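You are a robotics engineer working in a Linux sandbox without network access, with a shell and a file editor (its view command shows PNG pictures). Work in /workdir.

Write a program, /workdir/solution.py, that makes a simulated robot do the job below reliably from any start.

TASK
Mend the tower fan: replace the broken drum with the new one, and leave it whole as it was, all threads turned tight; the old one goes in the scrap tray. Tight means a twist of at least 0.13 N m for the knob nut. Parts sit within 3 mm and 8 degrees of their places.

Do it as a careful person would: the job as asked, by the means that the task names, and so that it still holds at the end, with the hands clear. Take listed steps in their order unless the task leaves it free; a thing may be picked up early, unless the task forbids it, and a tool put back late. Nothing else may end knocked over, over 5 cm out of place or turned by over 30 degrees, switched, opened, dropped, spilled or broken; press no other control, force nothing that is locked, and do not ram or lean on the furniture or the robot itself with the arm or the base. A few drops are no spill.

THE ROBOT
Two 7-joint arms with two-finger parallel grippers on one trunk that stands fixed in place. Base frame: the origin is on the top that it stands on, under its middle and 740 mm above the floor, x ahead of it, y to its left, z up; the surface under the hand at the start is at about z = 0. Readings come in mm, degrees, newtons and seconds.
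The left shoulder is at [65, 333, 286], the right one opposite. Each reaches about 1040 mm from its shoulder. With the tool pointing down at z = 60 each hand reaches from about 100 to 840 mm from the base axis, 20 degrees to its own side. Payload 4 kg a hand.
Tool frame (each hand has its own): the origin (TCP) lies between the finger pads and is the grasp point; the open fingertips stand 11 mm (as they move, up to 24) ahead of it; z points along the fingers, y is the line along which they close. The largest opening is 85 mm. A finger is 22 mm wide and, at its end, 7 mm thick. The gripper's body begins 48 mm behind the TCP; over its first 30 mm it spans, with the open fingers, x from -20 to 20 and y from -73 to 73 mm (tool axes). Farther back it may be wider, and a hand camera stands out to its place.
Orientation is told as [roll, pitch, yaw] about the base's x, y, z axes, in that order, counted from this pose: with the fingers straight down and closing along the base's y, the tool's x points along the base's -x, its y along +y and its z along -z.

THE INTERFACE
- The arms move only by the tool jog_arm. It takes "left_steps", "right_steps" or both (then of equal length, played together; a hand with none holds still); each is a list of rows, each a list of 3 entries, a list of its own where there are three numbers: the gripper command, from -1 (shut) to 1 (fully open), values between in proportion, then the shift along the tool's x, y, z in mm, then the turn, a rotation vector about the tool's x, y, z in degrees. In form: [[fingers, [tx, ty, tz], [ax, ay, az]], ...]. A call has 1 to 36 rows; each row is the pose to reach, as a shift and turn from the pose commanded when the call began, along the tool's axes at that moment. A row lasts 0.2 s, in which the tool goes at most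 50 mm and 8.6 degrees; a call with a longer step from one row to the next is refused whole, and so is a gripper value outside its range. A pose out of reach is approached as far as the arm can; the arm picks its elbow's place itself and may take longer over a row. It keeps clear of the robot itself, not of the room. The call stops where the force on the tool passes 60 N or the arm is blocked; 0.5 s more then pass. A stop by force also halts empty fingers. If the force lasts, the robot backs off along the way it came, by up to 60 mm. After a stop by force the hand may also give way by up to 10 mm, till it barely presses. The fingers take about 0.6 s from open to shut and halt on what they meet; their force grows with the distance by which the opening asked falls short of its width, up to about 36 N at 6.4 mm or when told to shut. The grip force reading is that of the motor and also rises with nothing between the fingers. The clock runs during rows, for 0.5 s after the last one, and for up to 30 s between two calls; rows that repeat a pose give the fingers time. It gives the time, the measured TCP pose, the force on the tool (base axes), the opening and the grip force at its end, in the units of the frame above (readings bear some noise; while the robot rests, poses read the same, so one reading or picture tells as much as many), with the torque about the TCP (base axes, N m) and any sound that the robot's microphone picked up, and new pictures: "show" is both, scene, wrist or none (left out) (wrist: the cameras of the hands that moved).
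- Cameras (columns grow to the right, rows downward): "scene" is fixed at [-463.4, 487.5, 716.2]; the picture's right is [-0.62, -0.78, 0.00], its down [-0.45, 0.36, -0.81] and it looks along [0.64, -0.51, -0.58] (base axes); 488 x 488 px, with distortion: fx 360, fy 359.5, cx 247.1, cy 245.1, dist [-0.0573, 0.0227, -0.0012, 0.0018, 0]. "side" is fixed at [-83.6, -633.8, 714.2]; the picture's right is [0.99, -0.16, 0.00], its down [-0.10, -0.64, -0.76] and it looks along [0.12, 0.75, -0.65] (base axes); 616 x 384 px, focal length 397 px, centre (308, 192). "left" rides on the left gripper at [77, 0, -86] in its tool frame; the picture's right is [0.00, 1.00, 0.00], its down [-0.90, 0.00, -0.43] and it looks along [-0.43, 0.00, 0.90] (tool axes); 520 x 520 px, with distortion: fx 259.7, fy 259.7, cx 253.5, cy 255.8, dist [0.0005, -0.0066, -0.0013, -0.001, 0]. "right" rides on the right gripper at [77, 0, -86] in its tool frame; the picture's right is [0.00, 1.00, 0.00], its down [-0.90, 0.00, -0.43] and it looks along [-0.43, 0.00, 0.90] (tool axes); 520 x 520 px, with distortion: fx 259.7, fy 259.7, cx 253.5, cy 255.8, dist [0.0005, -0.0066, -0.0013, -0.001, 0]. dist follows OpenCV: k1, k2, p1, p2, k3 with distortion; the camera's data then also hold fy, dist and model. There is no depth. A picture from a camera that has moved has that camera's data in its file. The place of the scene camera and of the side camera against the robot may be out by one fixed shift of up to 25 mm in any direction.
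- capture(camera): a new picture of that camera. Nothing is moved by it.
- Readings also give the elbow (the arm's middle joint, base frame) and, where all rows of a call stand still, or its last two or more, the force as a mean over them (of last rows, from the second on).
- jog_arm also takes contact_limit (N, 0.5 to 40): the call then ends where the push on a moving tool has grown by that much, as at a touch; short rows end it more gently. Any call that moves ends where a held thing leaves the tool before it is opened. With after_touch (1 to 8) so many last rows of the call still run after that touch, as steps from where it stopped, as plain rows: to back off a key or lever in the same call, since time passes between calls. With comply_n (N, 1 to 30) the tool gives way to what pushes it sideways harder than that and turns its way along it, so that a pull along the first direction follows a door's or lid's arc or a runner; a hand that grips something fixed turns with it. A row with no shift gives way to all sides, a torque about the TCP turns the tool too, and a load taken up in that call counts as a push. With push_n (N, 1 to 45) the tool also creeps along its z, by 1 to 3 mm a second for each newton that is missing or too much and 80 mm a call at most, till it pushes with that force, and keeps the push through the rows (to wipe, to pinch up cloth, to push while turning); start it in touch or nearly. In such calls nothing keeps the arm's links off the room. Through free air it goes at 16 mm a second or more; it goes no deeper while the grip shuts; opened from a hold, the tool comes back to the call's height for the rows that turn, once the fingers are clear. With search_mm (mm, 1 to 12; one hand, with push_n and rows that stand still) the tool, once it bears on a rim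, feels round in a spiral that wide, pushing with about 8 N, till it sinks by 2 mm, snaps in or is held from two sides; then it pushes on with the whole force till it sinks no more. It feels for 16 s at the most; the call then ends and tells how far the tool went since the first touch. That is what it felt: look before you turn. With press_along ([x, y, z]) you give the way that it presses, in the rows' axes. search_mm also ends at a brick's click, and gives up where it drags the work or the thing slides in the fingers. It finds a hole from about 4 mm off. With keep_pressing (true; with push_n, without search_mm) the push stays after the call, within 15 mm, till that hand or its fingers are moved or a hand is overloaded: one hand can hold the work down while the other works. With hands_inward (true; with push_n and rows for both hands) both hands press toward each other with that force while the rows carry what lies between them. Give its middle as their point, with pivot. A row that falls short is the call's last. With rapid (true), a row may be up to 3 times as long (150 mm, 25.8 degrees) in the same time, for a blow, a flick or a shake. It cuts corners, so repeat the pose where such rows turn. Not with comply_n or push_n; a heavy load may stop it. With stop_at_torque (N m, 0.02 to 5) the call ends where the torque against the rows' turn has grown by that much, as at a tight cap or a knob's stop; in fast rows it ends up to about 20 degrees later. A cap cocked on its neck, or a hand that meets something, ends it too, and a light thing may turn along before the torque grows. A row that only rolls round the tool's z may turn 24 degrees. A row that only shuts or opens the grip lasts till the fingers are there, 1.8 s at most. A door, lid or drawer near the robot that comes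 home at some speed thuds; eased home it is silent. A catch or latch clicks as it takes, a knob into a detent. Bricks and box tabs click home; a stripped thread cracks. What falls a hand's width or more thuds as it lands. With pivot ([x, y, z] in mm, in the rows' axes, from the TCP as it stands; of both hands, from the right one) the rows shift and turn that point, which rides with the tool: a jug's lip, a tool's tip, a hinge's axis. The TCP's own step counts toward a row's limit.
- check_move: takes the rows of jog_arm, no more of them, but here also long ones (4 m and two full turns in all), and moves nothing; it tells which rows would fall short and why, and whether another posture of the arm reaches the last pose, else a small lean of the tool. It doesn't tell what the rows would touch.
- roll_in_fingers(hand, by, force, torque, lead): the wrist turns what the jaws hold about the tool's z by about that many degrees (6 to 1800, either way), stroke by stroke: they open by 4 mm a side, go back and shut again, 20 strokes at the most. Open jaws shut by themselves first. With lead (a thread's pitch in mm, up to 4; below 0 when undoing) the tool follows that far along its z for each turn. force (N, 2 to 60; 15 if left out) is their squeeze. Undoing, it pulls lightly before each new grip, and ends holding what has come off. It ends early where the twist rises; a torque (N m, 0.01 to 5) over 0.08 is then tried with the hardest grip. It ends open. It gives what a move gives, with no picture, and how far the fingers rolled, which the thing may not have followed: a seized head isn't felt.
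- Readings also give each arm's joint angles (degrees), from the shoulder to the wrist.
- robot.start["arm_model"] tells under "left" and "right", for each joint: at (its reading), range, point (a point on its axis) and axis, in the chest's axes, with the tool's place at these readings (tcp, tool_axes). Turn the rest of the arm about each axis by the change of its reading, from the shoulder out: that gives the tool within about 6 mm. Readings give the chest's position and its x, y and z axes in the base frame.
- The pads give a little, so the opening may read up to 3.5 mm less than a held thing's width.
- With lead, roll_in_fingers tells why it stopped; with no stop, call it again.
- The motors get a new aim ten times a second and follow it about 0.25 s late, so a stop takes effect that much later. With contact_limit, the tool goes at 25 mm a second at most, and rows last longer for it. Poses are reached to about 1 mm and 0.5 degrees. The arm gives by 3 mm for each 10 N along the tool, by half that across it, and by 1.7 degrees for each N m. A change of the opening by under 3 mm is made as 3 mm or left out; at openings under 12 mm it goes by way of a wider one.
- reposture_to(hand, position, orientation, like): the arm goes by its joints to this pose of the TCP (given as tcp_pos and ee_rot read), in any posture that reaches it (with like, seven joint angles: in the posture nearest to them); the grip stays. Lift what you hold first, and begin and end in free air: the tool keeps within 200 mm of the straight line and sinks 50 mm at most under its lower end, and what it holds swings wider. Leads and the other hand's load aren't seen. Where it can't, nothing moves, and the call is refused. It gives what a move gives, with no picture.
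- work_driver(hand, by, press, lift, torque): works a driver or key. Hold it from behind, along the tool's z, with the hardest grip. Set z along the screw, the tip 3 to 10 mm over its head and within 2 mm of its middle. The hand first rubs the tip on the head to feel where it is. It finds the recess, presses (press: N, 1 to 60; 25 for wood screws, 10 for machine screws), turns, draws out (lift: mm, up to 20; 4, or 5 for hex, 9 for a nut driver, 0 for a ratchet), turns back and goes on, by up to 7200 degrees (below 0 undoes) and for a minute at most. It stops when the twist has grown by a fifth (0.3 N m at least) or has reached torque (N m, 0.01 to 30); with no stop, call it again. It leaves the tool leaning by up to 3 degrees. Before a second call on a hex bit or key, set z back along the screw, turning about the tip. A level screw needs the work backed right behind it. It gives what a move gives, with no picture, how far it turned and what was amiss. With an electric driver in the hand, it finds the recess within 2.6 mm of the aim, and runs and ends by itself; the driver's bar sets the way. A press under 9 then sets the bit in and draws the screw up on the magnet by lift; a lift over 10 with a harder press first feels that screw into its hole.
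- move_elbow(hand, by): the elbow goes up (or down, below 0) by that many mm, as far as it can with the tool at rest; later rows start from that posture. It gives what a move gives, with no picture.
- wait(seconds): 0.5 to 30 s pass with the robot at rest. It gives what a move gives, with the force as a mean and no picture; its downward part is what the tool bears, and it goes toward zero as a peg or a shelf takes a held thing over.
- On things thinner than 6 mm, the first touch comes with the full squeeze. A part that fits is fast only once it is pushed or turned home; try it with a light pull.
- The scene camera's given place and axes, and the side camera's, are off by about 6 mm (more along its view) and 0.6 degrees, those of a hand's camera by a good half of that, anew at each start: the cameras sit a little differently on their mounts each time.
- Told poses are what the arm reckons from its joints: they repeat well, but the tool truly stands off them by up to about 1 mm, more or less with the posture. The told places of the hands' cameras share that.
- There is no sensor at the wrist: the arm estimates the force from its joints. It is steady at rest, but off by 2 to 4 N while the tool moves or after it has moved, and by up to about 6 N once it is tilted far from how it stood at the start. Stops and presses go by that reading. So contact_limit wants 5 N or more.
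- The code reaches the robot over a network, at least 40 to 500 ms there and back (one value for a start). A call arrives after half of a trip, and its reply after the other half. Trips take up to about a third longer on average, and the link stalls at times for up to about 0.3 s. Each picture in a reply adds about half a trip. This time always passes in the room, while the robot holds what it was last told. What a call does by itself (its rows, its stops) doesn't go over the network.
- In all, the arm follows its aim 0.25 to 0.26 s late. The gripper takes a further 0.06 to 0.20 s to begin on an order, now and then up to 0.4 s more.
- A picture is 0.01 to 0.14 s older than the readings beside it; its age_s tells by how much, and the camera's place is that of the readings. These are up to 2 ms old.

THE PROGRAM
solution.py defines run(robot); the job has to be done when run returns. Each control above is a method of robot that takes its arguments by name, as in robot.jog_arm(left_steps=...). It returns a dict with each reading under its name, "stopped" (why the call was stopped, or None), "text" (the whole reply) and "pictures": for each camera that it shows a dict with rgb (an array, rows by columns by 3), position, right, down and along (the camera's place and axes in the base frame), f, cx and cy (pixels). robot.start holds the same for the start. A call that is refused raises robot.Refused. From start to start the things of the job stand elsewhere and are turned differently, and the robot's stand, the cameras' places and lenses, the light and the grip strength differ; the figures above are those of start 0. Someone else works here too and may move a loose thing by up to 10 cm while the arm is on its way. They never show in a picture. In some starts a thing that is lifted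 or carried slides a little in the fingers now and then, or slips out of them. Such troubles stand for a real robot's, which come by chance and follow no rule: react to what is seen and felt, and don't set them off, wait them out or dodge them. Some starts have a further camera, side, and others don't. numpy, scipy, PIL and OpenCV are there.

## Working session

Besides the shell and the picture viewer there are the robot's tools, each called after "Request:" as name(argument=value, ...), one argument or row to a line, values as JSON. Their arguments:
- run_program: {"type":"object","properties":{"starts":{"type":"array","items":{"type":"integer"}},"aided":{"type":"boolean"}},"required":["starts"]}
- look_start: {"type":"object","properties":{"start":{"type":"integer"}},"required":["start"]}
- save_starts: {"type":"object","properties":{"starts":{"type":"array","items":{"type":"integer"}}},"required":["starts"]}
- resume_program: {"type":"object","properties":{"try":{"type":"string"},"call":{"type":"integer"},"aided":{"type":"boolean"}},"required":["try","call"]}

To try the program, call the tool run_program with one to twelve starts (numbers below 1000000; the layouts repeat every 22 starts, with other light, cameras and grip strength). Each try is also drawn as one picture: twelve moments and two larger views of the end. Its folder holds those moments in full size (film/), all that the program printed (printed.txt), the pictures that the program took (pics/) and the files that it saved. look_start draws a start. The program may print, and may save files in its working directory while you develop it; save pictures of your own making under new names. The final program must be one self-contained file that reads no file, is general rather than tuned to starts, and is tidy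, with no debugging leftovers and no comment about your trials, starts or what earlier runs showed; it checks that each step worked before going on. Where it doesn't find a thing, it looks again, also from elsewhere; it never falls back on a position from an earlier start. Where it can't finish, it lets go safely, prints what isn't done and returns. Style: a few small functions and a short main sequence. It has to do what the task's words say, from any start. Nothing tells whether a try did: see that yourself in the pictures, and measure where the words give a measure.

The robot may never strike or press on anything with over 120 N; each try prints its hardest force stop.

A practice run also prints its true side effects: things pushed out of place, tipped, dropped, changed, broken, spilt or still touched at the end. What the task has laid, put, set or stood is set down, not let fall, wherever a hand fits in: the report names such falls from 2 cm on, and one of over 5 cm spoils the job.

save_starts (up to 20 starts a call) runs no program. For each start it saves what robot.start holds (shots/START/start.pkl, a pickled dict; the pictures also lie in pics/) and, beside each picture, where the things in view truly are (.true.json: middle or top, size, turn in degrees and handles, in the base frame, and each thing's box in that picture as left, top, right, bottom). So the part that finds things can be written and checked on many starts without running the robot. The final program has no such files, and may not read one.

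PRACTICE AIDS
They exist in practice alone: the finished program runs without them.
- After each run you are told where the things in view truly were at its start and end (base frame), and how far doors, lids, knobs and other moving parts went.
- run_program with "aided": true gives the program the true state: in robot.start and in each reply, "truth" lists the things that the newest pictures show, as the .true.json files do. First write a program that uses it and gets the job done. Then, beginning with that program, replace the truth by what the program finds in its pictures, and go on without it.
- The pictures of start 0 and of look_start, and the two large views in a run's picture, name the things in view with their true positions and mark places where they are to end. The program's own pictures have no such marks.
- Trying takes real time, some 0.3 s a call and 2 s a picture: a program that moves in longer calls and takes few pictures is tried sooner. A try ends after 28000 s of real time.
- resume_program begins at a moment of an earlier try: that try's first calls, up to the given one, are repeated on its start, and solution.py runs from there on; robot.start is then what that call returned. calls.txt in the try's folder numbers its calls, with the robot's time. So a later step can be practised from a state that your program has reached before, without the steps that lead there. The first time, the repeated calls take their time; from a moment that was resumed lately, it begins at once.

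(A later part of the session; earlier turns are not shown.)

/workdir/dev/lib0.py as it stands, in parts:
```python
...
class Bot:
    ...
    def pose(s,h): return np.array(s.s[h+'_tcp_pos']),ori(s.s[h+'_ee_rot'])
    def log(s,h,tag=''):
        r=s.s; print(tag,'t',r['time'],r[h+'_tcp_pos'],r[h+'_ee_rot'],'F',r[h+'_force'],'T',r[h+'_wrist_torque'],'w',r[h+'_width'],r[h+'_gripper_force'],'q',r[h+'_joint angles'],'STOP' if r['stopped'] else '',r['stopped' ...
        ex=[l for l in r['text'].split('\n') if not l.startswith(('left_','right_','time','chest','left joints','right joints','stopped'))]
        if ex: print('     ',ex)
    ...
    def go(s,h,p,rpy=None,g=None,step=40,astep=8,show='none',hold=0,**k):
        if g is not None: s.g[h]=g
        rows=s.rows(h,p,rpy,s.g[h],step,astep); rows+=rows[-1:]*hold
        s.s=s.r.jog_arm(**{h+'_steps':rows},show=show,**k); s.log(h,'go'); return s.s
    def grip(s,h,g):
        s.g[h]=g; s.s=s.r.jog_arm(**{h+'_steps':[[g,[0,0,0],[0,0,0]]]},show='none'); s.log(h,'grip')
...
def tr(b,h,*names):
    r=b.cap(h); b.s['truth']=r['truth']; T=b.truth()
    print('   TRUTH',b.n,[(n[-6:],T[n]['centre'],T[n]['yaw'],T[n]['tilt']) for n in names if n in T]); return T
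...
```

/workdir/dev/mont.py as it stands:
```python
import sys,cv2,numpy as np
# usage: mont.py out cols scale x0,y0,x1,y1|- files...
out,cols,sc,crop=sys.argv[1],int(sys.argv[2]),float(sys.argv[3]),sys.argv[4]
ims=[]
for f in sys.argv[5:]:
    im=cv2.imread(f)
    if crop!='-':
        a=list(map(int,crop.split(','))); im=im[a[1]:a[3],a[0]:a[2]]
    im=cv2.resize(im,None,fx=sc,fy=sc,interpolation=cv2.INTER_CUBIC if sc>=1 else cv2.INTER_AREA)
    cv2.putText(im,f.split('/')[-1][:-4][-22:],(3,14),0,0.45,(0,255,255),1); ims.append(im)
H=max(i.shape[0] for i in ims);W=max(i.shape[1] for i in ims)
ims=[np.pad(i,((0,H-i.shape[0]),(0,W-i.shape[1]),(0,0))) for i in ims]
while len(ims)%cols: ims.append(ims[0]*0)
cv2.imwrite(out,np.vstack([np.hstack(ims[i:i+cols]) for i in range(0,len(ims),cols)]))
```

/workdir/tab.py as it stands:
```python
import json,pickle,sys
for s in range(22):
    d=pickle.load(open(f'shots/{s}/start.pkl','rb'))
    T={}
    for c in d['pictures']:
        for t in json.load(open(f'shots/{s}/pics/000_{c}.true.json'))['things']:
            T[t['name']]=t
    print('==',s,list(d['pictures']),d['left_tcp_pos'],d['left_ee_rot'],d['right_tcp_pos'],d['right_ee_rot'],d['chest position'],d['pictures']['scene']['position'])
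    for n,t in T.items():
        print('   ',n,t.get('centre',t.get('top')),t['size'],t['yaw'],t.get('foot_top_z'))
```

```bash
cd /workdir; sed 's/ T \[[^]]*\]//; s/ q \[[^]]*\]//' $(ls -d runs/* | tail -1)/printed.txt | cut -c1-150
```

```text
go t 152.9 [329.2, -150.6, 199.4] [0.1, 0.2, -0.1] F [-0.9, -1.1, 0.3] w 31.2 25.9  
   TRUTH 1 [('ob nut', [332.0, -151.0, 182.0], -57.0, 0)]
go t 154.9 [330.2, -149.3, 31.6] [0.0, 0.1, 0.1] F [2.2, 0.8, -1.3] w 31.2 25.6  
go t 156.3 [331.0, -150.1, 26.1] [0.0, 0.2, 0.1] F [2.5, 1.0, 0.6] w 31.2 25.6 STOP stopped in row 4 (right hand): the force on the tool changed by as
grip t 157.6 [331.0, -150.1, 26.1] [0.0, 0.2, 0.1] F [2.4, 1.3, 0.1] w 46.8 0.0  
go t 158.9 [329.7, -149.7, 69.9] [-0.3, -0.3, 0.0] F [1.0, -0.3, -1.6] w 85.2 0.1  
   TRUTH 2 [('ob nut', [333.0, -150.0, 9.0], -57.0, 0)]
go t 160.6 [328.7, -150.1, 200.3] [0.3, -0.1, 0.0] F [0.4, -2.5, -1.5] w 85.2 0.1  
go t 163.4 [257.5, 89.3, 200.0] [0.0, 0.2, -0.1] F [0.2, -1.6, -0.8] w 85.2 0.2  
   TRUTH 3 [(' plate', [255.0, 90.0, 131.0], -89.0, 0)]
wait t 164.9 [257.4, 89.3, 199.9] [0.0, 0.2, -0.1] F [0.2, -1.5, -0.9] w 85.2 0.1  
wait t 166.0 [257.4, 89.3, 199.9] [0.0, 0.2, -0.1] F [0.1, -1.5, -0.9] w 85.2 0.1  
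wait t 167.3 [257.4, 89.3, 199.9] [0.0, 0.2, -0.1] F [0.1, -1.5, -0.9] w 85.2 0.1  
[0.5, 0, 0] t 168.9 [255.8, 89.2, 199.7] [0.0, 0.2, -0.1] F [0.5, -0.9, -0.4] w 85.2 0.0  
[0.5, 0, 0] t 169.8 [256.0, 89.2, 199.8] [0.0, 0.2, -0.1] F [0.6, -0.8, -0.4] w 85.2 0.1  
[0.5, 0, 0] t 170.6 [255.1, 90.1, 199.9] [0.0, 0.1, -0.1] F [0.0, -0.6, -0.9] w 85.2 0.1  
[-0.5, 0, 0] t 171.5 [255.1, 90.0, 199.8] [0.0, 0.2, -0.1] F [0.0, -0.6, -0.8] w 85.2 0.1  
[-0.5, 0, 0] t 172.4 [256.0, 89.2, 199.9] [0.0, 0.2, -0.1] F [0.4, -1.0, -1.0] w 85.2 0.1  
[-0.5, 0, 0] t 173.2 [256.6, 90.1, 199.9] [0.0, 0.2, -0.1] F [0.7, -0.9, -0.6] w 85.2 0.0  
[0, 0.5, 0] t 174.1 [256.5, 90.0, 199.8] [0.0, 0.2, -0.1] F [0.8, -1.0, -0.5] w 85.2 0.0  
[0, 0.5, 0] t 175.0 [256.5, 90.0, 199.8] [0.0, 0.2, -0.1] F [0.7, -1.0, -0.6] w 85.2 0.0  
[0, -0.5, 0] t 175.8 [256.5, 90.0, 199.8] [0.0, 0.2, -0.1] F [0.8, -0.9, -0.6] w 85.2 0.1  
[0, -0.5, 0] t 176.7 [256.5, 90.0, 199.8] [0.0, 0.2, -0.1] F [0.7, -1.0, -0.6] w 85.2 0.2  
[0, 0, 0] t 177.6 [256.5, 90.0, 199.8] [0.0, 0.2, -0.1] F [0.8, -1.0, -0.6] w 85.2 0.0  
[0, 0, 0] t 178.5 [256.6, 90.0, 199.8] [0.0, 0.2, -0.1] F [0.8, -0.9, -0.6] w 85.2 0.1  
go t 179.6 [255.2, 89.1, 164.4] [0.0, 0.2, -0.1] F [0.6, 0.4, 0.3] w 85.2 0.0  
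   TRUTH 4 [(' plate', [255.0, 90.0, 131.0], -89.0, 0)]
go t 180.8 [254.7, 90.4, 148.1] [-0.3, -0.2, -0.1] F [1.1, 0.9, -0.4] w 85.2 0.1  
   TRUTH 5 [(' plate', [255.0, 90.0, 131.0], -89.0, 0)]
grip t 182.8 [254.6, 90.4, 148.5] [-0.3, -0.3, -0.1] F [1.0, 0.8, 0.1] w 58.0 25.9  
   TRUTH 6 [(' plate', [255.0, 90.0, 131.0], -89.0, 0), ('sleeve', [255.0, 90.0, 75.0], -158.0, 0)]
go t 184.5 [255.3, 90.1, 200.1] [0.2, 0.1, 0.0] F [0.4, 1.2, -2.9] w 58.0 25.5  
   TRUTH 7 [(' plate', [256.0, 90.0, 183.0], -89.0, 0), ('sleeve', [255.0, 90.0, 75.0], -158.0, 0)]
go t 186.6 [330.8, -70.2, 199.8] [0.1, 0.0, 0.0] F [1.5, 1.7, 0.0] w 58.0 25.6  
go t 188.2 [329.7, -70.6, 32.4] [0.0, -0.3, 0.1] F [1.2, -2.1, -1.4] w 58.0 25.5  
go t 189.8 [330.2, -69.3, 24.8] [0.0, -0.2, 0.0] F [0.3, -1.8, 0.8] w 58.0 26.1 STOP stopped in row 5 (right hand): the force on the tool changed by a
grip t 191.1 [330.3, -69.6, 24.8] [-0.3, 0.1, 0.0] F [0.2, -1.7, 0.3] w 85.2 0.0  
   TRUTH 8 [(' plate', [331.0, -69.0, 7.0], -89.0, 0)]
go t 192.5 [329.6, -70.3, 70.2] [0.4, -0.1, 0.1] F [0.6, 0.7, -1.5] w 85.2 0.1  
   TRUTH 9 [(' plate', [331.0, -69.0, 7.0], -89.0, 0)]
go t 194.2 [330.3, -69.4, 199.4] [0.0, 0.1, 0.1] F [-0.8, -0.9, -0.5] w 85.2 0.1  
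go t 195.9 [255.7, 90.1, 179.5] [-0.3, 0.2, 0.1] F [1.4, -0.3, -3.0] w 85.2 0.0  
   TRUTH 10 [('sleeve', [255.0, 90.0, 75.0], -158.0, 0)]
go t 197.2 [255.1, 89.9, 120.4] [0.1, -0.1, 0.0] F [-1.8, -1.1, 0.8] w 85.2 0.1  
   TRUTH 11 [('sleeve', [255.0, 90.0, 75.0], -158.0, 0)]
grip t 199.2 [255.0, 89.8, 120.4] [0.2, -0.1, 0.0] F [-2.1, -0.7, 0.9] w 57.5 25.6  
   TRUTH 12 [('sleeve', [255.0, 90.0, 75.0], -158.0, 0)]
go t 200.7 [255.2, 89.9, 140.1] [0.3, -0.1, 0.0] F [0.0, -1.8, -1.5] w 57.5 25.7  
   TRUTH 13 [('sleeve', [255.0, 90.0, 95.0], -158.0, 0), ('n foot', [255.0, 90.0, 74.0], -157.0, 0)]
go t 203.1 [255.4, 90.7, 265.4] [-0.3, 0.1, -0.1] F [1.2, -0.3, -1.1] w 57.5 25.8  
   TRUTH 14 [('sleeve', [255.0, 91.0, 220.0], -158.0, 1), ('n foot', [255.0, 90.0, 74.0], -157.0, 0)]
go t 205.0 [139.0, 30.5, 264.7] [-0.2, -0.1, -0.1] F [0.3, -0.4, -0.7] w 57.5 25.8  
go t 206.6 [140.3, 30.1, 105.0] [0.1, 0.0, -0.1] F [1.1, -0.3, -0.7] w 57.5 25.8  
go t 208.2 [140.8, 30.4, 98.5] [0.0, -0.1, -0.1] F [1.5, -0.6, -1.1] w 57.5 25.7 STOP stopped in row 5 (right hand): the force on the tool changed by 
grip t 209.5 [140.8, 30.4, 98.5] [0.0, -0.1, -0.2] F [1.5, -0.5, -1.3] w 85.2 0.1  
   TRUTH 15 [('sleeve', [141.0, 31.0, 53.0], -159.0, 0)]
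go t 210.8 [139.3, 29.7, 170.2] [0.2, -0.1, 0.4] F [-0.6, -1.2, -2.1] w 85.2 0.0  
   TRUTH 16 [('sleeve', [141.0, 31.0, 53.0], -159.0, 0)]
go t 212.6 [255.9, 89.8, 178.7] [0.0, 0.4, -0.1] F [1.6, -0.1, -1.0] w 85.2 0.2  
   TRUTH 17 [('n drum', [255.0, 90.0, 76.0], -157.0, 0)]
go t 216.1 [254.7, 90.0, 180.8] [0.4, -0.2, -100.1] F [1.6, -1.6, -1.5] w 85.2 0.1  
   TRUTH 18 [('n drum', [255.0, 90.0, 76.0], -157.0, 0)]
go t 217.4 [253.5, 90.1, 121.0] [-0.1, -0.1, -99.9] F [1.4, 0.1, -0.6] w 85.2 0.1  
go t 218.3 [256.0, 91.0, 122.7] [-0.1, 0.1, -99.9] F [0.9, -0.5, -0.6] w 85.2 0.0  
go t 219.2 [254.8, 89.5, 121.7] [-0.1, 0.0, -99.9] F [1.9, -0.2, 0.7] w 85.2 0.0  
   TRUTH 19 [('n drum', [255.0, 90.0, 76.0], -157.0, 0)]
grip t 221.3 [254.8, 89.7, 122.1] [-0.1, 0.0, -99.9] F [2.0, -0.2, 0.9] w 42.0 25.6  
   TRUTH 20 [('n drum', [255.0, 90.0, 76.0], -157.0, 0)]
go t 223.7 [255.0, 89.2, 254.9] [-0.1, 0.0, -99.9] F [1.7, 0.4, -0.5] w 42.0 25.6  
   TRUTH 21 [('n drum', [255.0, 89.0, 209.0], -157.0, 0), ('n foot', [255.0, 90.0, 74.0], -157.0, 0)]
```

```bash
cd /workdir; cat > dev/caps.py <<'E'
import sys,pickle,glob,cv2,os
d=sys.argv[1]; os.makedirs(d+'/c',exist_ok=True)
for f in sorted(glob.glob(d+'/cap*.pkl')):
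    r=pickle.load(open(f,'rb'))
    for c,p in r['pictures'].items(): cv2.imwrite(d+'/c/'+os.path.basename(f)[3:-4]+'.png',p['rgb'][...,::-1])
E
python3 dev/caps.py runs/007_start1; P=runs/007_start1/c; python3 dev/mont.py /tmp/b.png 5 1.5 130,90,390,400 $P/0[2579]_right.png $P/06_right.png $P/1[02346]_right.png $P/1[78]_right.png $P/19_right.png $P/2[01]_right.png
```

```text
(no output)
```

View /tmp/b.png

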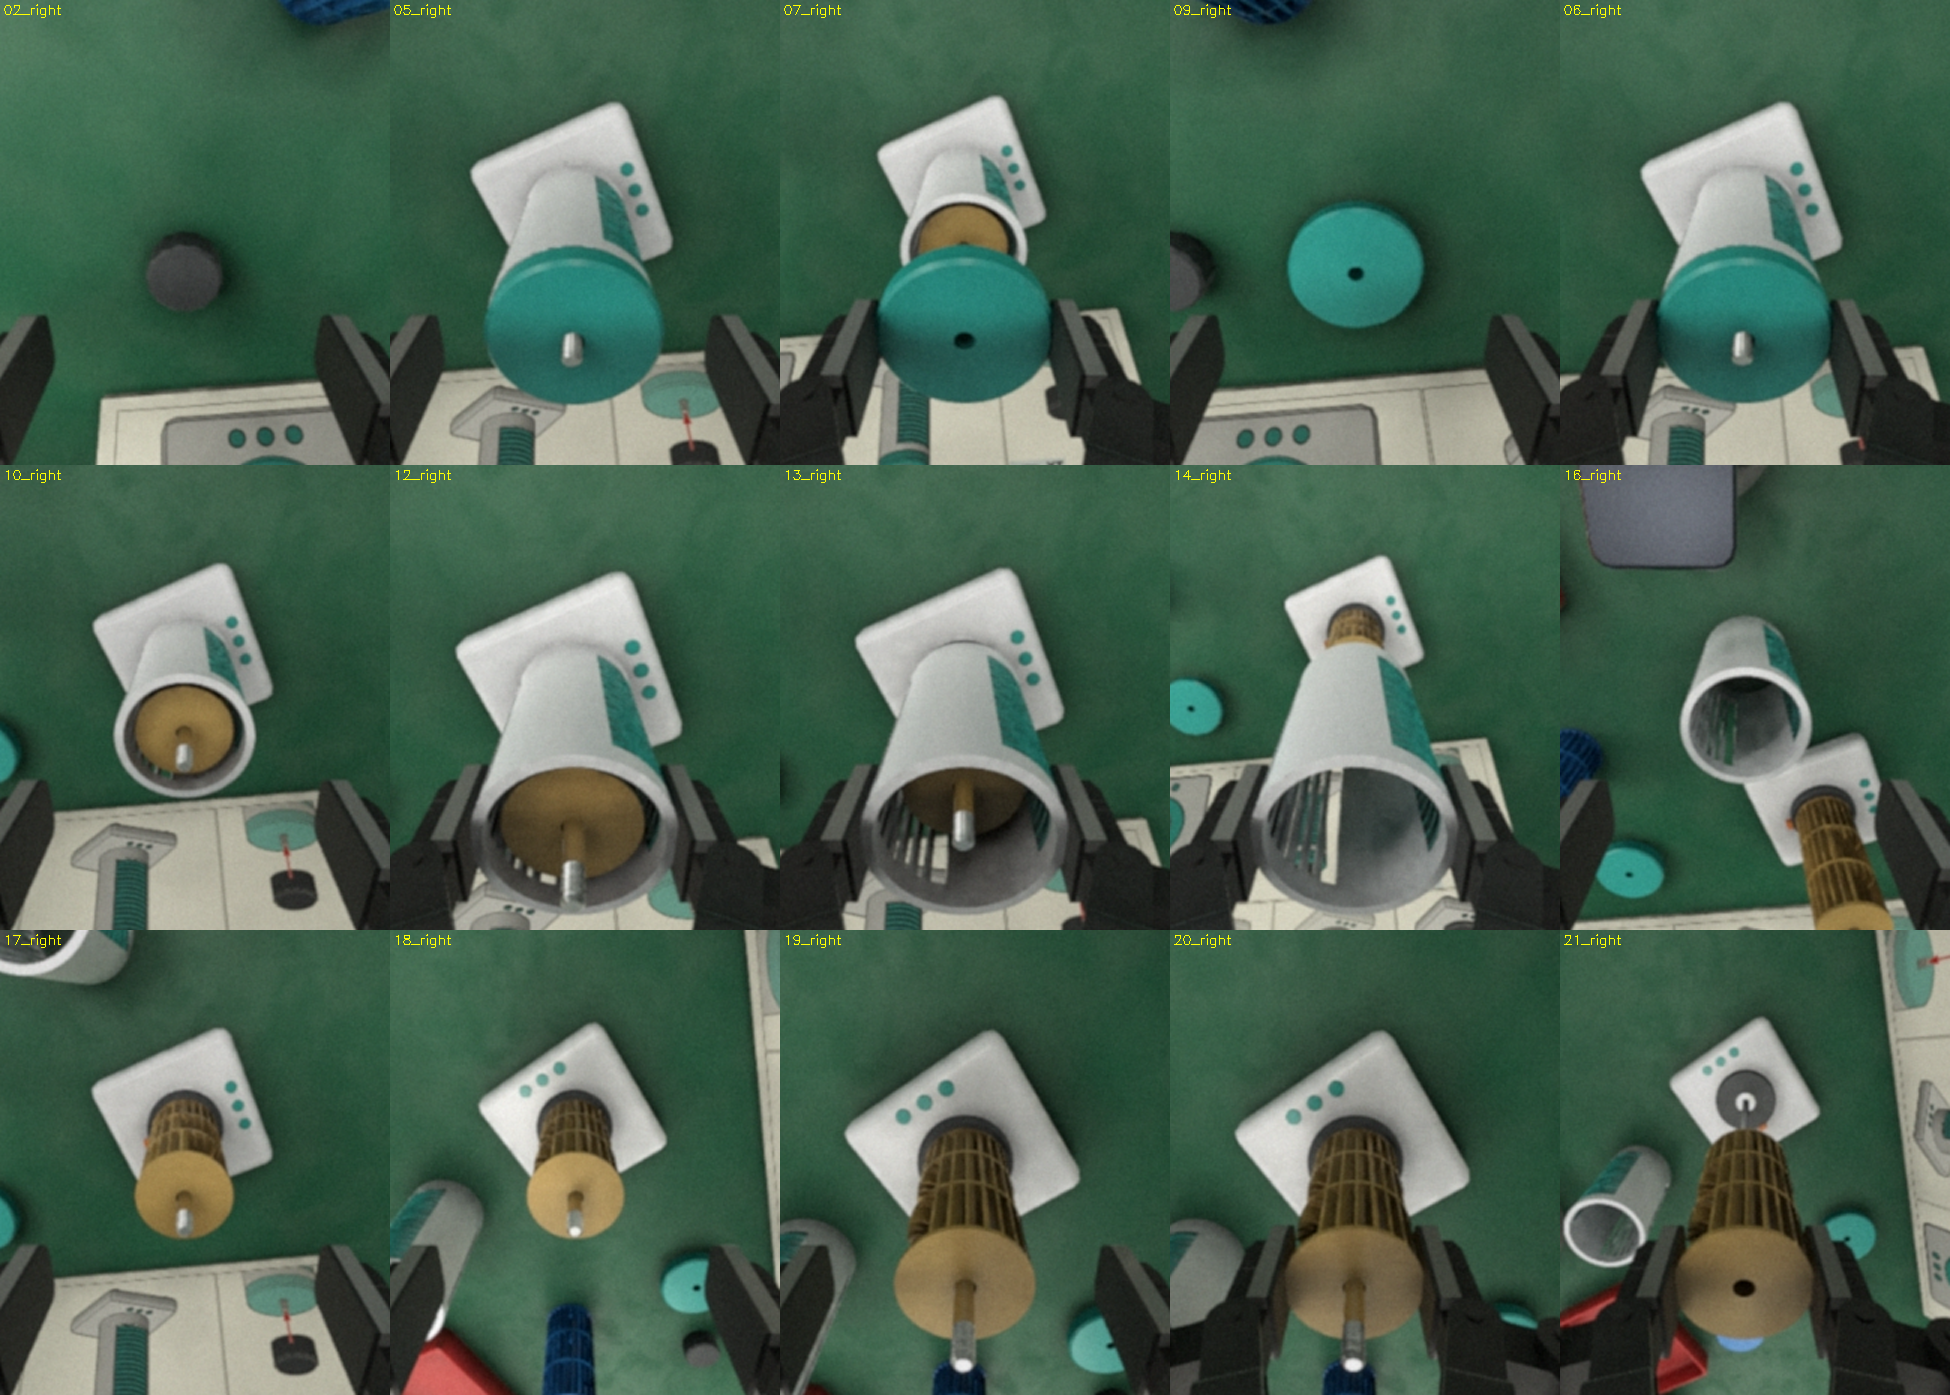

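```bash
cd /workdir; tail -1 runs/007_start1/calls.txt; sed -i "s/'STOP' if r\['stopped'\] else '',r\['stopped'\] or ''/'STOP '+r['stopped'][:70] if r['stopped'] else ''/" dev/lib0.py; cat > dev/e6.py <<'E'
def run(robot):
    b=Bot(robot); h='right'; b.g[h]=-1
    Y=[0,0,-100]
    def fine(p,rpy=None,**k):
        for i in range(3):
            b.go(h,p,rpy,**k)
            if np.linalg.norm((b.pose(h)[0]-p)[:2])<0.5: break
    # drum bottom = tcp-91; rod top 148 -> tcp 239
    for d in ([0,0],[1.2,0],[0,1.8],[-2.5,0],[0,-3.2]):
        print('--- offset',d)
        c=np.array([254.9,89.6])+d
        fine([*c,244],Y)
        b.s=robot.jog_arm(right_steps=[[-1,[0,0,3*i],[0,0,0]] for i in range(1,7)],show='none',contact_limit=7); b.log(h,'down')
        if b.s['stopped']:
            tr(b,h,'broken drum','tower fan foot')
            b.s=robot.jog_arm(right_steps=[[-1,[0,0,0],[0,0,0]]]*3,show='none',push_n=8,search_mm=4); b.log(h,'search'); print(b.s['text'][-300:])
        tr(b,h,'broken drum','tower fan foot')
        b.go(h,[*b.pose(h)[0][:2],246],Y,step=15)
    c=np.array([254.9,89.6])
    b.go(h,[74,-174,246],[0,0,0])
    b.go(h,[74,-174,105],[0,0,0])
    b.go(h,[74,-174,90],[0,0,0],step=3,contact_limit=6)
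    b.grip(h,0.6); b.go(h,[74,-174,150],[0,0,0],g=1);  tr(b,h,'broken drum')
    b.go(h,[217,-101,150],[0,0,-100]);  tr(b,h,'drum')
    fine([217,-101,90],Y); b.grip(h,-1); tr(b,h,'drum')
    b.go(h,[217,-101,250],Y)
    b.go(h,[*c,255],Y); tr(b,h,'drum','tower fan foot')
E
cat dev/lib0.py dev/e6.py > solution.py
```

```text
146 223.8 s capture
```

Request:
resume_program(
  try="runs/007_start1",
  call=146,
  aided=true,
)

```text
start 1: the program ran to its end; ended at 284 s after 43 calls; force stops 0; side effects: tw drum is still touched; picture: runs/008_start1/film.png
truly, at the start (base frame, mm): tower fan foot middle [254.0, 89.0, 74.0], turned -174.0 degrees; drum middle [217.0, -101.0, 45.0], turned -71.0 degrees; louvre sleeve middle [254.0, 89.0, 75.0], turned -174.0 degrees; top plate middle [254.0, 89.0, 131.0], turned -174.0 degrees; knob nut middle [254.0, 89.0, 147.0], turned -174.0 degrees; broken drum middle [254.0, 89.0, 76.0], turned -174.0 degrees; scrap tray top [74.0, -174.0, 4.0], turned -70.0 degrees; tower fan leaflet middle [487.0, 24.0, 133.0], turned -84.0 degrees; scrap tray middle [74.0, -174.0, 14.0], turned -70.0 degrees
truly, at the end (base frame, mm): tower fan foot middle [256.0, 89.0, 74.0], turned -158.0 degrees; drum middle [255.0, 90.0, 211.0], turned -71.0 degrees; louvre sleeve middle [141.0, 31.0, 53.0], turned -159.0 degrees; top plate middle [331.0, -69.0, 7.0], turned -89.0 degrees; knob nut middle [333.0, -150.0, 9.0], turned -57.0 degrees; broken drum middle [72.0, -175.0, 49.0], turned -57.0 degrees; scrap tray top [74.0, -174.0, 4.0], turned -70.0 degrees; tower fan leaflet middle [487.0, 24.0, 133.0], turned -84.0 degrees; scrap tray middle [74.0, -174.0, 14.0], turned -70.0 degrees
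42.0 25.3 q [49.7, 25.4, -22.3, 87.5, 9.9, 69.3, 6.4] 
go t 265.4 [73.5, -172.9, 243.3] [0.1, -0.2, -0.2] F [1.8, -0.9, -2.5] T [0.07, 0.4, 0.09] w 42.0 25.7 q [43.3, -20.3, -26.9, 132.1, -9.7, 66.3, 115.0] 
go t 267.2 [73.8, -173.3, 153.4] [0.1, -0.2, -0.2] F [0.6, -0.9, -0.6] T [0.18, 0.25, 0.08] w 42.0 26.0 q [27.2, -8.5, -49.2, 145.0, -9.5, 40.7, 110.9] 
      ['right hand out of reach, approached as far as the arm can: row 3 (row 3: joint 4 at its end (1 is at the shoulder); short by 13.0 mm and 0.0 degrees)']
go t 268.7 [73.9, -172.1, 148.9] [-0.3, -0.1, -0.2] F [0.9, 0.1, -0.6] T [0.06, 0.34, 0.11] w 42.0 25.5 q [-2.5, -16.9, -67.7, 145.1, -22.5, 44.0, 132.2] 
      ['right hand out of reach, approached as far as the arm can: row 3 (row 3: joint 4 at its end (1 is at the shoulder); short by 5.0 mm and 0.0 degrees)']
grip t 269.8 [74.4, -171.3, 148.7] [-0.3, -0.1, -0.2] F [0.1, -0.3, -0.5] T [0.11, 0.17, 0.12] w 68.5 0.1 q [-2.9, -16.7, -68.1, 145.0, -22.4, 43.9, 132.1] 
go t 271.3 [74.7, -173.9, 151.4] [-0.3, -0.1, 0.3] F [1.4, 1.9, -0.7] T [-0.24, 0.25, 0.0] w 85.2 0.1 q [-3.0, -19.1, -65.6, 144.9, -24.1, 46.0, 136.3] 
   TRUTH 7 [('n drum', [72.0, -175.0, 49.0], -57.0, 0)]
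go t 274.9 [216.8, -102.0, 149.1] [-0.3, 0.1, -100.1] F [1.5, 0.3, -1.5] T [-0.03, 0.4, 0.01] w 85.2 0.1 q [-66.6, -39.2, -87.9, 128.3, -45.5, 62.8, 84.5] 
   TRUTH 8 [('drum', [217.0, -101.0, 45.0], -71.0, 0)]
go t 276.2 [217.5, -101.3, 90.0] [0.0, -0.1, -100.0] F [1.1, -2.8, -1.9] T [0.36, 0.37, 0.0] w 85.2 0.1 q [-74.4, -44.5, -98.8, 133.1, -57.0, 55.5, 93.3] 
go t 277.1 [216.7, -100.5, 89.8] [0.1, 0.0, -99.9] F [0.8, -2.4, -1.5] T [0.27, 0.35, -0.03] w 85.2 0.1 q [-74.1, -44.4, -98.7, 133.2, -57.1, 55.4, 93.3] 
go t 278.0 [216.7, -100.5, 89.8] [0.1, 0.0, -99.9] F [0.7, -2.4, -1.5] T [0.28, 0.35, -0.02] w 85.2 0.1 q [-74.1, -44.5, -98.7, 133.2, -57.1, 55.4, 93.3] 
grip t 280.0 [216.8, -100.5, 89.8] [0.1, 0.0, -99.9] F [0.7, -2.5, -1.5] T [0.29, 0.35, -0.02] w 41.5 25.6 q [-74.1, -44.4, -98.7, 133.2, -57.1, 55.5, 93.3] 
   TRUTH 9 [('drum', [217.0, -101.0, 45.0], -71.0, 0)]
go t 281.9 [217.1, -102.6, 250.2] [0.0, 0.0, -99.9] F [-1.0, 0.2, -1.0] T [-0.06, 0.01, 0.11] w 41.5 25.9 q [-54.8, -34.3, -71.7, 116.6, -33.2, 77.7, 74.5] 
go t 283.6 [255.9, 89.7, 256.1] [0.0, 0.1, -100.5] F [2.2, -0.3, -0.7] T [0.07, 0.42, 0.17] w 41.5 25.8 q [-74.8, -46.2, -95.4, 85.0, -46.1, 89.5, 57.0] 
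   TRUTH 10 [('drum', [255.0, 90.0, 211.0], -71.0, 0), ('n foot', [256.0, 89.0, 74.0], -158.0, 0)]
```

```bash
cd /workdir; sed 's/ T \[[^]]*\]//; s/ q \[[^]]*\]//' $(ls -d runs/* | tail -1)/printed.txt | cut -c1-190
```

```text
--- offset [0, 0]
go t 224.8 [254.9, 89.8, 244.1] [-0.1, 0.0, -99.9] F [-1.1, -0.1, -0.5] w 42.0 25.3 
down t 226.6 [254.8, 90.3, 225.7] [-0.1, 0.0, -99.9] F [0.7, -0.5, -0.5] w 42.0 25.7 
   TRUTH 1 [('n drum', [255.0, 90.0, 180.0], -157.0, 0), ('n foot', [255.0, 90.0, 74.0], -157.0, 0)]
go t 228.0 [255.7, 89.7, 246.7] [-0.1, 0.0, -100.4] F [1.8, 0.0, -1.4] w 42.0 25.4 
--- offset [1.2, 0]
go t 228.8 [255.4, 89.6, 243.9] [0.4, -0.3, -99.8] F [1.6, -0.8, -1.2] w 42.0 26.0 
go t 229.7 [255.8, 89.3, 244.1] [0.2, 0.4, -99.9] F [1.3, -1.1, -0.1] w 42.0 25.6 
down t 231.6 [255.9, 89.8, 225.0] [-0.2, 0.1, -100.3] F [-0.3, 0.9, -2.0] w 42.0 26.1 
   TRUTH 2 [('n drum', [256.0, 90.0, 179.0], -157.0, 0), ('n foot', [255.0, 90.0, 74.0], -157.0, 0)]
go t 232.9 [256.7, 89.4, 247.5] [-0.1, 0.4, -99.8] F [2.2, -0.2, -1.4] w 42.0 25.8 
--- offset [0, 1.8]
go t 233.8 [254.6, 91.7, 242.9] [0.3, 0.1, -99.7] F [2.8, 0.6, 0.2] w 42.0 25.9 
down t 235.6 [254.1, 91.1, 225.1] [0.3, 0.0, -99.8] F [0.7, -0.6, -0.7] w 42.0 25.6 
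   TRUTH 3 [('n drum', [255.0, 91.0, 179.0], -157.0, 1), ('n foot', [255.0, 90.0, 74.0], -157.0, 0)]
go t 237.0 [254.6, 91.2, 247.1] [-0.2, 0.2, -100.3] F [1.3, -0.8, -1.6] w 42.0 25.5 
--- offset [-2.5, 0]
go t 237.8 [251.5, 89.6, 242.9] [0.3, -0.1, -99.7] F [0.4, 0.2, -1.0] w 42.0 26.1 
go t 238.7 [253.5, 90.2, 244.5] [-0.4, -0.3, -100.3] F [1.4, -0.8, -0.5] w 42.0 25.9 
go t 239.6 [251.9, 89.4, 243.7] [0.3, -0.1, -99.7] F [1.2, 0.1, -1.5] w 42.0 26.0 
down t 241.5 [252.8, 89.6, 225.7] [0.4, 0.0, -99.8] F [2.5, 1.6, -1.3] w 42.0 25.8 
   TRUTH 4 [('n drum', [253.0, 89.0, 179.0], -157.0, 1), ('n foot', [255.0, 90.0, 74.0], -157.0, 0)]
go t 242.8 [251.9, 88.5, 245.7] [-0.1, 0.2, -100.2] F [0.1, 0.1, -0.4] w 42.0 25.5 
--- offset [0, -3.2]
go t 243.7 [255.4, 87.0, 244.5] [-0.3, -0.1, -99.9] F [-0.9, 0.5, -0.7] w 42.0 25.6 
go t 244.6 [254.3, 86.7, 244.2] [0.3, 0.1, -99.9] F [-0.6, -1.1, -1.1] w 42.0 24.9 
go t 245.4 [255.1, 85.8, 244.0] [0.1, 0.0, -100.0] F [-0.1, -0.3, -0.5] w 42.0 25.6 
down t 247.0 [255.2, 86.2, 239.0] [0.1, 0.0, -100.0] F [0.9, -0.8, -1.7] w 42.0 25.9 STOP stopped in row 4 (right hand): the force on the tool changed by as muc
   TRUTH 5 [('n drum', [255.0, 87.0, 193.0], -157.0, 1), ('n foot', [255.0, 90.0, 74.0], -157.0, 0)]
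search t 259.9 [255.1, 86.7, 159.4] [-0.2, -0.1, -100.0] F [1.8, 1.8, -0.9] w 42.0 25.4 
width: 42.0
right_gripper_force: 25.4
right_joint angles: [50.9, 31.2, -20.6, 95.9, 12.6, 55.4, 4.0]
right_elbow: [201.1, -165.9, 647.0]
right joints allow a turn about the tool's z of: [230.0, -220.0]
chest position: [-0.1, 0.1, 286.0]
chest axes: [[1.0, 0.0, 0.0], [0.0, 1.0, 0.0], [0.0, 0.0, 1.0]]
   TRUTH 6 [('n drum', [255.0, 87.0, 113.0], -157.0, 1), ('n foot', [255.0, 88.0, 75.0], -158.0, 1)]
go t 262.1 [254.7, 85.2, 246.2] [-0.2, -0.2, -100.0] F [1.0, -1.0, -0.9] w 42.0 25.3 
go t 265.4 [73.5, -172.9, 243.3] [0.1, -0.2, -0.2] F [1.8, -0.9, -2.5] w 42.0 25.7 
go t 267.2 [73.8, -173.3, 153.4] [0.1, -0.2, -0.2] F [0.6, -0.9, -0.6] w 42.0 26.0 
      ['right hand out of reach, approached as far as the arm can: row 3 (row 3: joint 4 at its end (1 is at the shoulder); short by 13.0 mm and 0.0 degrees)']
go t 268.7 [73.9, -172.1, 148.9] [-0.3, -0.1, -0.2] F [0.9, 0.1, -0.6] w 42.0 25.5 
      ['right hand out of reach, approached as far as the arm can: row 3 (row 3: joint 4 at its end (1 is at the shoulder); short by 5.0 mm and 0.0 degrees)']
grip t 269.8 [74.4, -171.3, 148.7] [-0.3, -0.1, -0.2] F [0.1, -0.3, -0.5] w 68.5 0.1 
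go t 271.3 [74.7, -173.9, 151.4] [-0.3, -0.1, 0.3] F [1.4, 1.9, -0.7] w 85.2 0.1 
   TRUTH 7 [('n drum', [72.0, -175.0, 49.0], -57.0, 0)]
go t 274.9 [216.8, -102.0, 149.1] [-0.3, 0.1, -100.1] F [1.5, 0.3, -1.5] w 85.2 0.1 
   TRUTH 8 [('drum', [217.0, -101.0, 45.0], -71.0, 0)]
go t 276.2 [217.5, -101.3, 90.0] [0.0, -0.1, -100.0] F [1.1, -2.8, -1.9] w 85.2 0.1 
go t 277.1 [216.7, -100.5, 89.8] [0.1, 0.0, -99.9] F [0.8, -2.4, -1.5] w 85.2 0.1 
go t 278.0 [216.7, -100.5, 89.8] [0.1, 0.0, -99.9] F [0.7, -2.4, -1.5] w 85.2 0.1 
grip t 280.0 [216.8, -100.5, 89.8] [0.1, 0.0, -99.9] F [0.7, -2.5, -1.5] w 41.5 25.6 
   TRUTH 9 [('drum', [217.0, -101.0, 45.0], -71.0, 0)]
go t 281.9 [217.1, -102.6, 250.2] [0.0, 0.0, -99.9] F [-1.0, 0.2, -1.0] w 41.5 25.9 
go t 283.6 [255.9, 89.7, 256.1] [0.0, 0.1, -100.5] F [2.2, -0.3, -0.7] w 41.5 25.8 
   TRUTH 10 [('drum', [255.0, 90.0, 211.0], -71.0, 0), ('n foot', [256.0, 89.0, 74.0], -158.0, 0)]
```

```bash
cd /workdir
python3 - <<'E'
import cv2,numpy as np
L=[(2,'scene',(170,0,330,330)),(20,'scene',(300,20,460,240)),(6,'scene',(0,180,170,440)),(13,'scene',(80,0,240,140)),(9,'scene',(230,130,400,360))]
ims=[]
for s,c,b in L:
    im=cv2.imread(f'shots/{s}/pics/000_{c}.png')[b[1]:b[3],b[0]:b[2]]
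    im=cv2.resize(im,None,fx=2.2,fy=2.2,interpolation=cv2.INTER_CUBIC); im=(255*(im/255.)**0.7).astype(np.uint8)
    ims.append(np.pad(im,((0,730-im.shape[0]),(0,0),(0,0))))
cv2.imwrite('/tmp/a.png',np.hstack(ims))
ims=[]
for s in (0,1,2,3,4,5,6,7,8,9,10,11):
    im=cv2.imread(f'shots/{s}/pics/000_side.png'); cv2.putText(im,str(s),(5,25),0,1,(0,0,255),2); ims.append(im)
cv2.imwrite('/tmp/b.png',np.vstack([np.hstack(ims[i*3:i*3+3]) for i in range(4)]))
E
```

```text
(no output)
```

View /tmp/a.png

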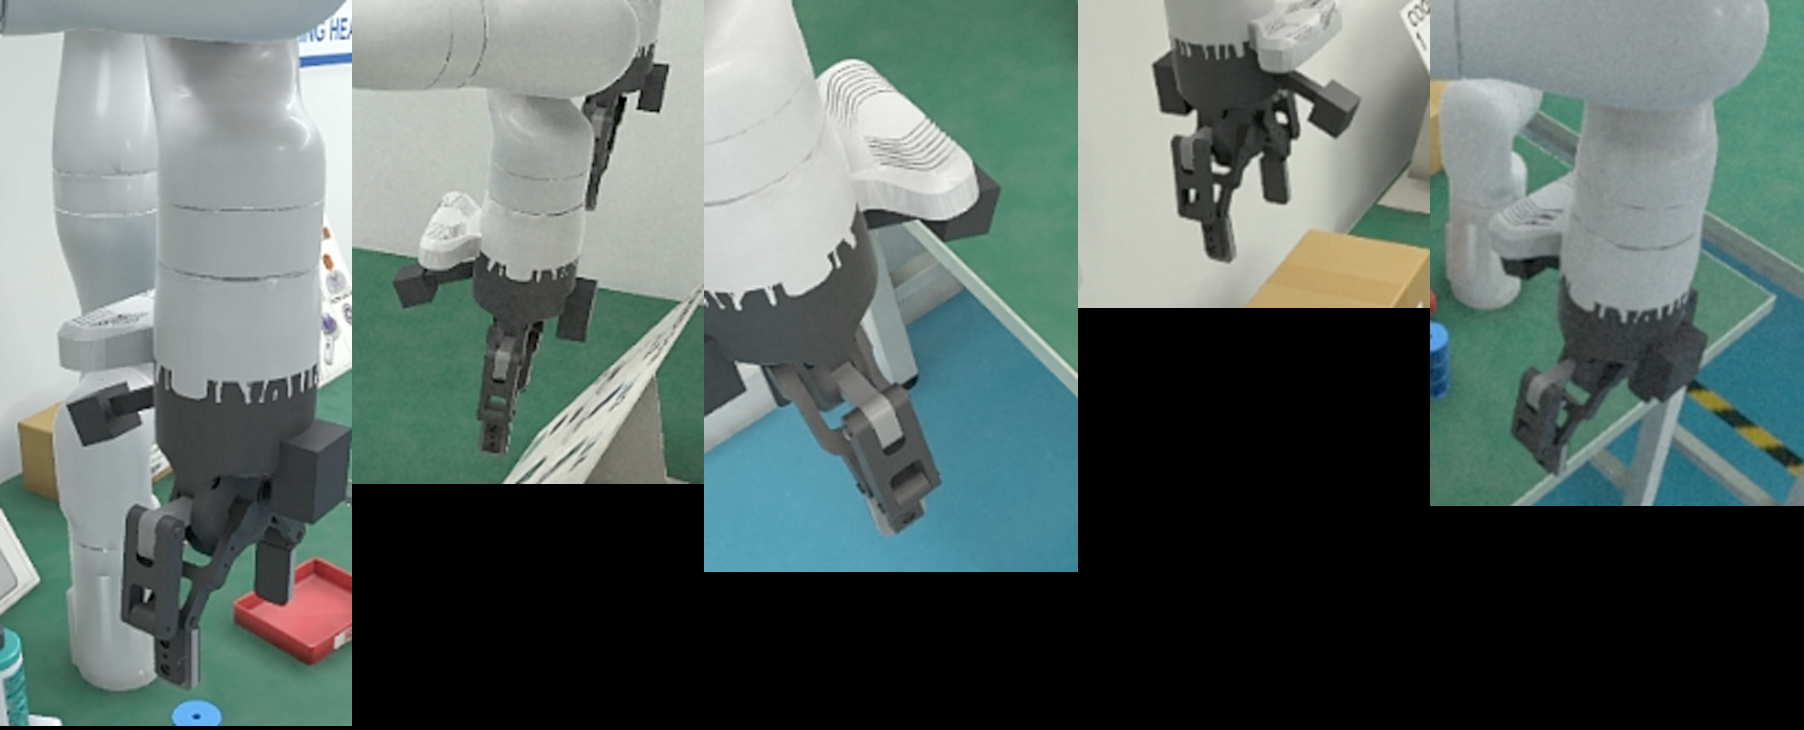

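View /tmp/b.png

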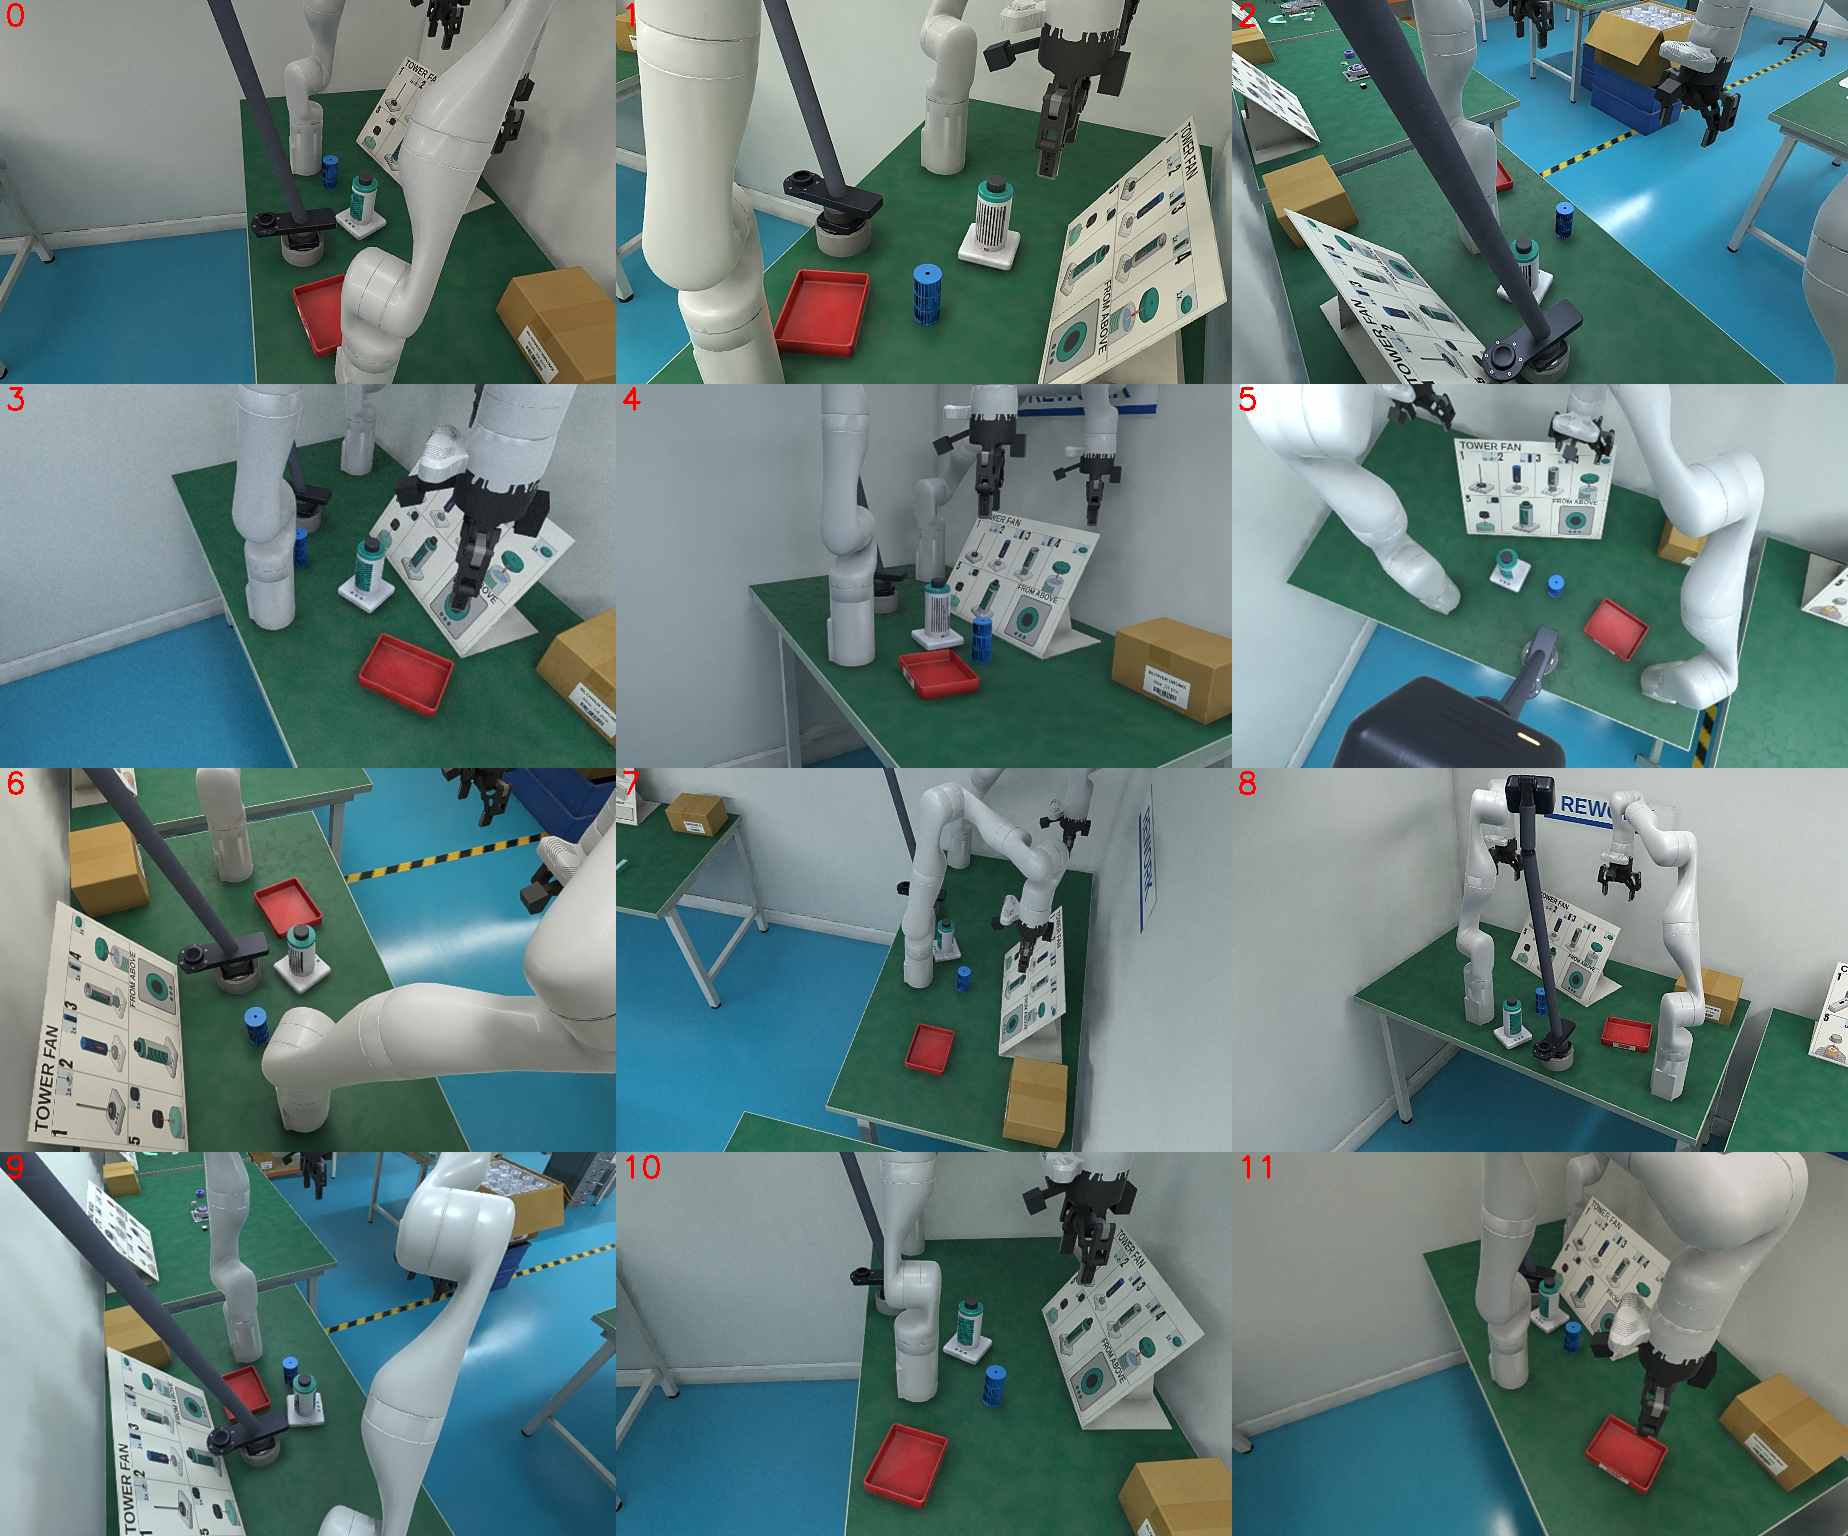

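```bash
cd /workdir; cat > dev/geo.py <<'E'
import numpy as np,cv2,pickle,json
from scipy.spatial.transform import Rotation as Rot
def load(s): return pickle.load(open(f'/workdir/shots/{s}/start.pkl','rb'))
def truth(s):
    T={}
    for c in ('scene','side','left','right'):
        try:
            for t in json.load(open(f'/workdir/shots/{s}/pics/000_{c}.true.json'))['things']: T[t['name']]=t
        except FileNotFoundError: pass
    return T
def proj(p,X):
    X=np.asarray(X,float); R=np.array([p['right'],p['down'],p['along']]); Y=(X-p['position'])@R.T
    x,y=Y[...,0]/Y[...,2],Y[...,1]/Y[...,2]; k1,k2,p1,p2,k3=p.get('dist',np.zeros(5)); r=x*x+y*y; g=1+k1*r+k2*r*r
    return np.stack([p['f']*(x*g+2*p1*x*y+p2*(r+2*x*x))+p['cx'],p.get('fy',p['f'])*(y*g+p1*(r+2*y*y)+2*p2*x*y)+p['cy']],-1),Y[...,2]
def ortho(p,z=0,ext=(-600,800,-1000,1000),res=4):
    xs=np.arange(ext[1],ext[0],-res); ys=np.arange(ext[3],ext[2],-res)
    X=np.stack([*np.meshgrid(xs,ys,indexing='ij'),np.full((len(xs),len(ys)),z)],-1)
    uv,d=proj(p,X); R=np.array([p['right'],p['down'],p['along']]); Y=(X-p['position'])@R.T
    uv[(d<=0)|(np.hypot(Y[...,0],Y[...,1])>1.5*d)]=-10
    return cv2.remap(p['rgb'],uv[...,0].astype('f4'),uv[...,1].astype('f4'),cv2.INTER_LINEAR)
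E
python3 - <<'E'
import sys; sys.path.insert(0,'dev')
from geo import *
ims=[]
for s,c in [(0,'side'),(5,'side'),(8,'side'),(7,'side'),(14,'scene'),(3,'side'),(4,'scene'),(11,'side'),(2,'scene'),(6,'side'),(9,'scene'),(9,'side')]:
    im=ortho(load(s)['pictures'][c])[...,::-1].copy()
    for x in range(-600,801,200): cv2.line(im,(0,(800-x)//4),(500,(800-x)//4),(0,255,255) if x==0 else (90,90,0),1)
    for y in range(-1000,1001,200): cv2.line(im,((1000-y)//4,0),((1000-y)//4,350),(0,255,255) if y==0 else (90,90,0),1)
    cv2.putText(im,str(s),(5,25),0,1,(0,0,255),2); ims.append(im)
cv2.imwrite('/tmp/a.png',np.vstack([np.hstack(ims[i*3:i*3+3]) for i in range(4)]))
E
```

```text
(no output)
```

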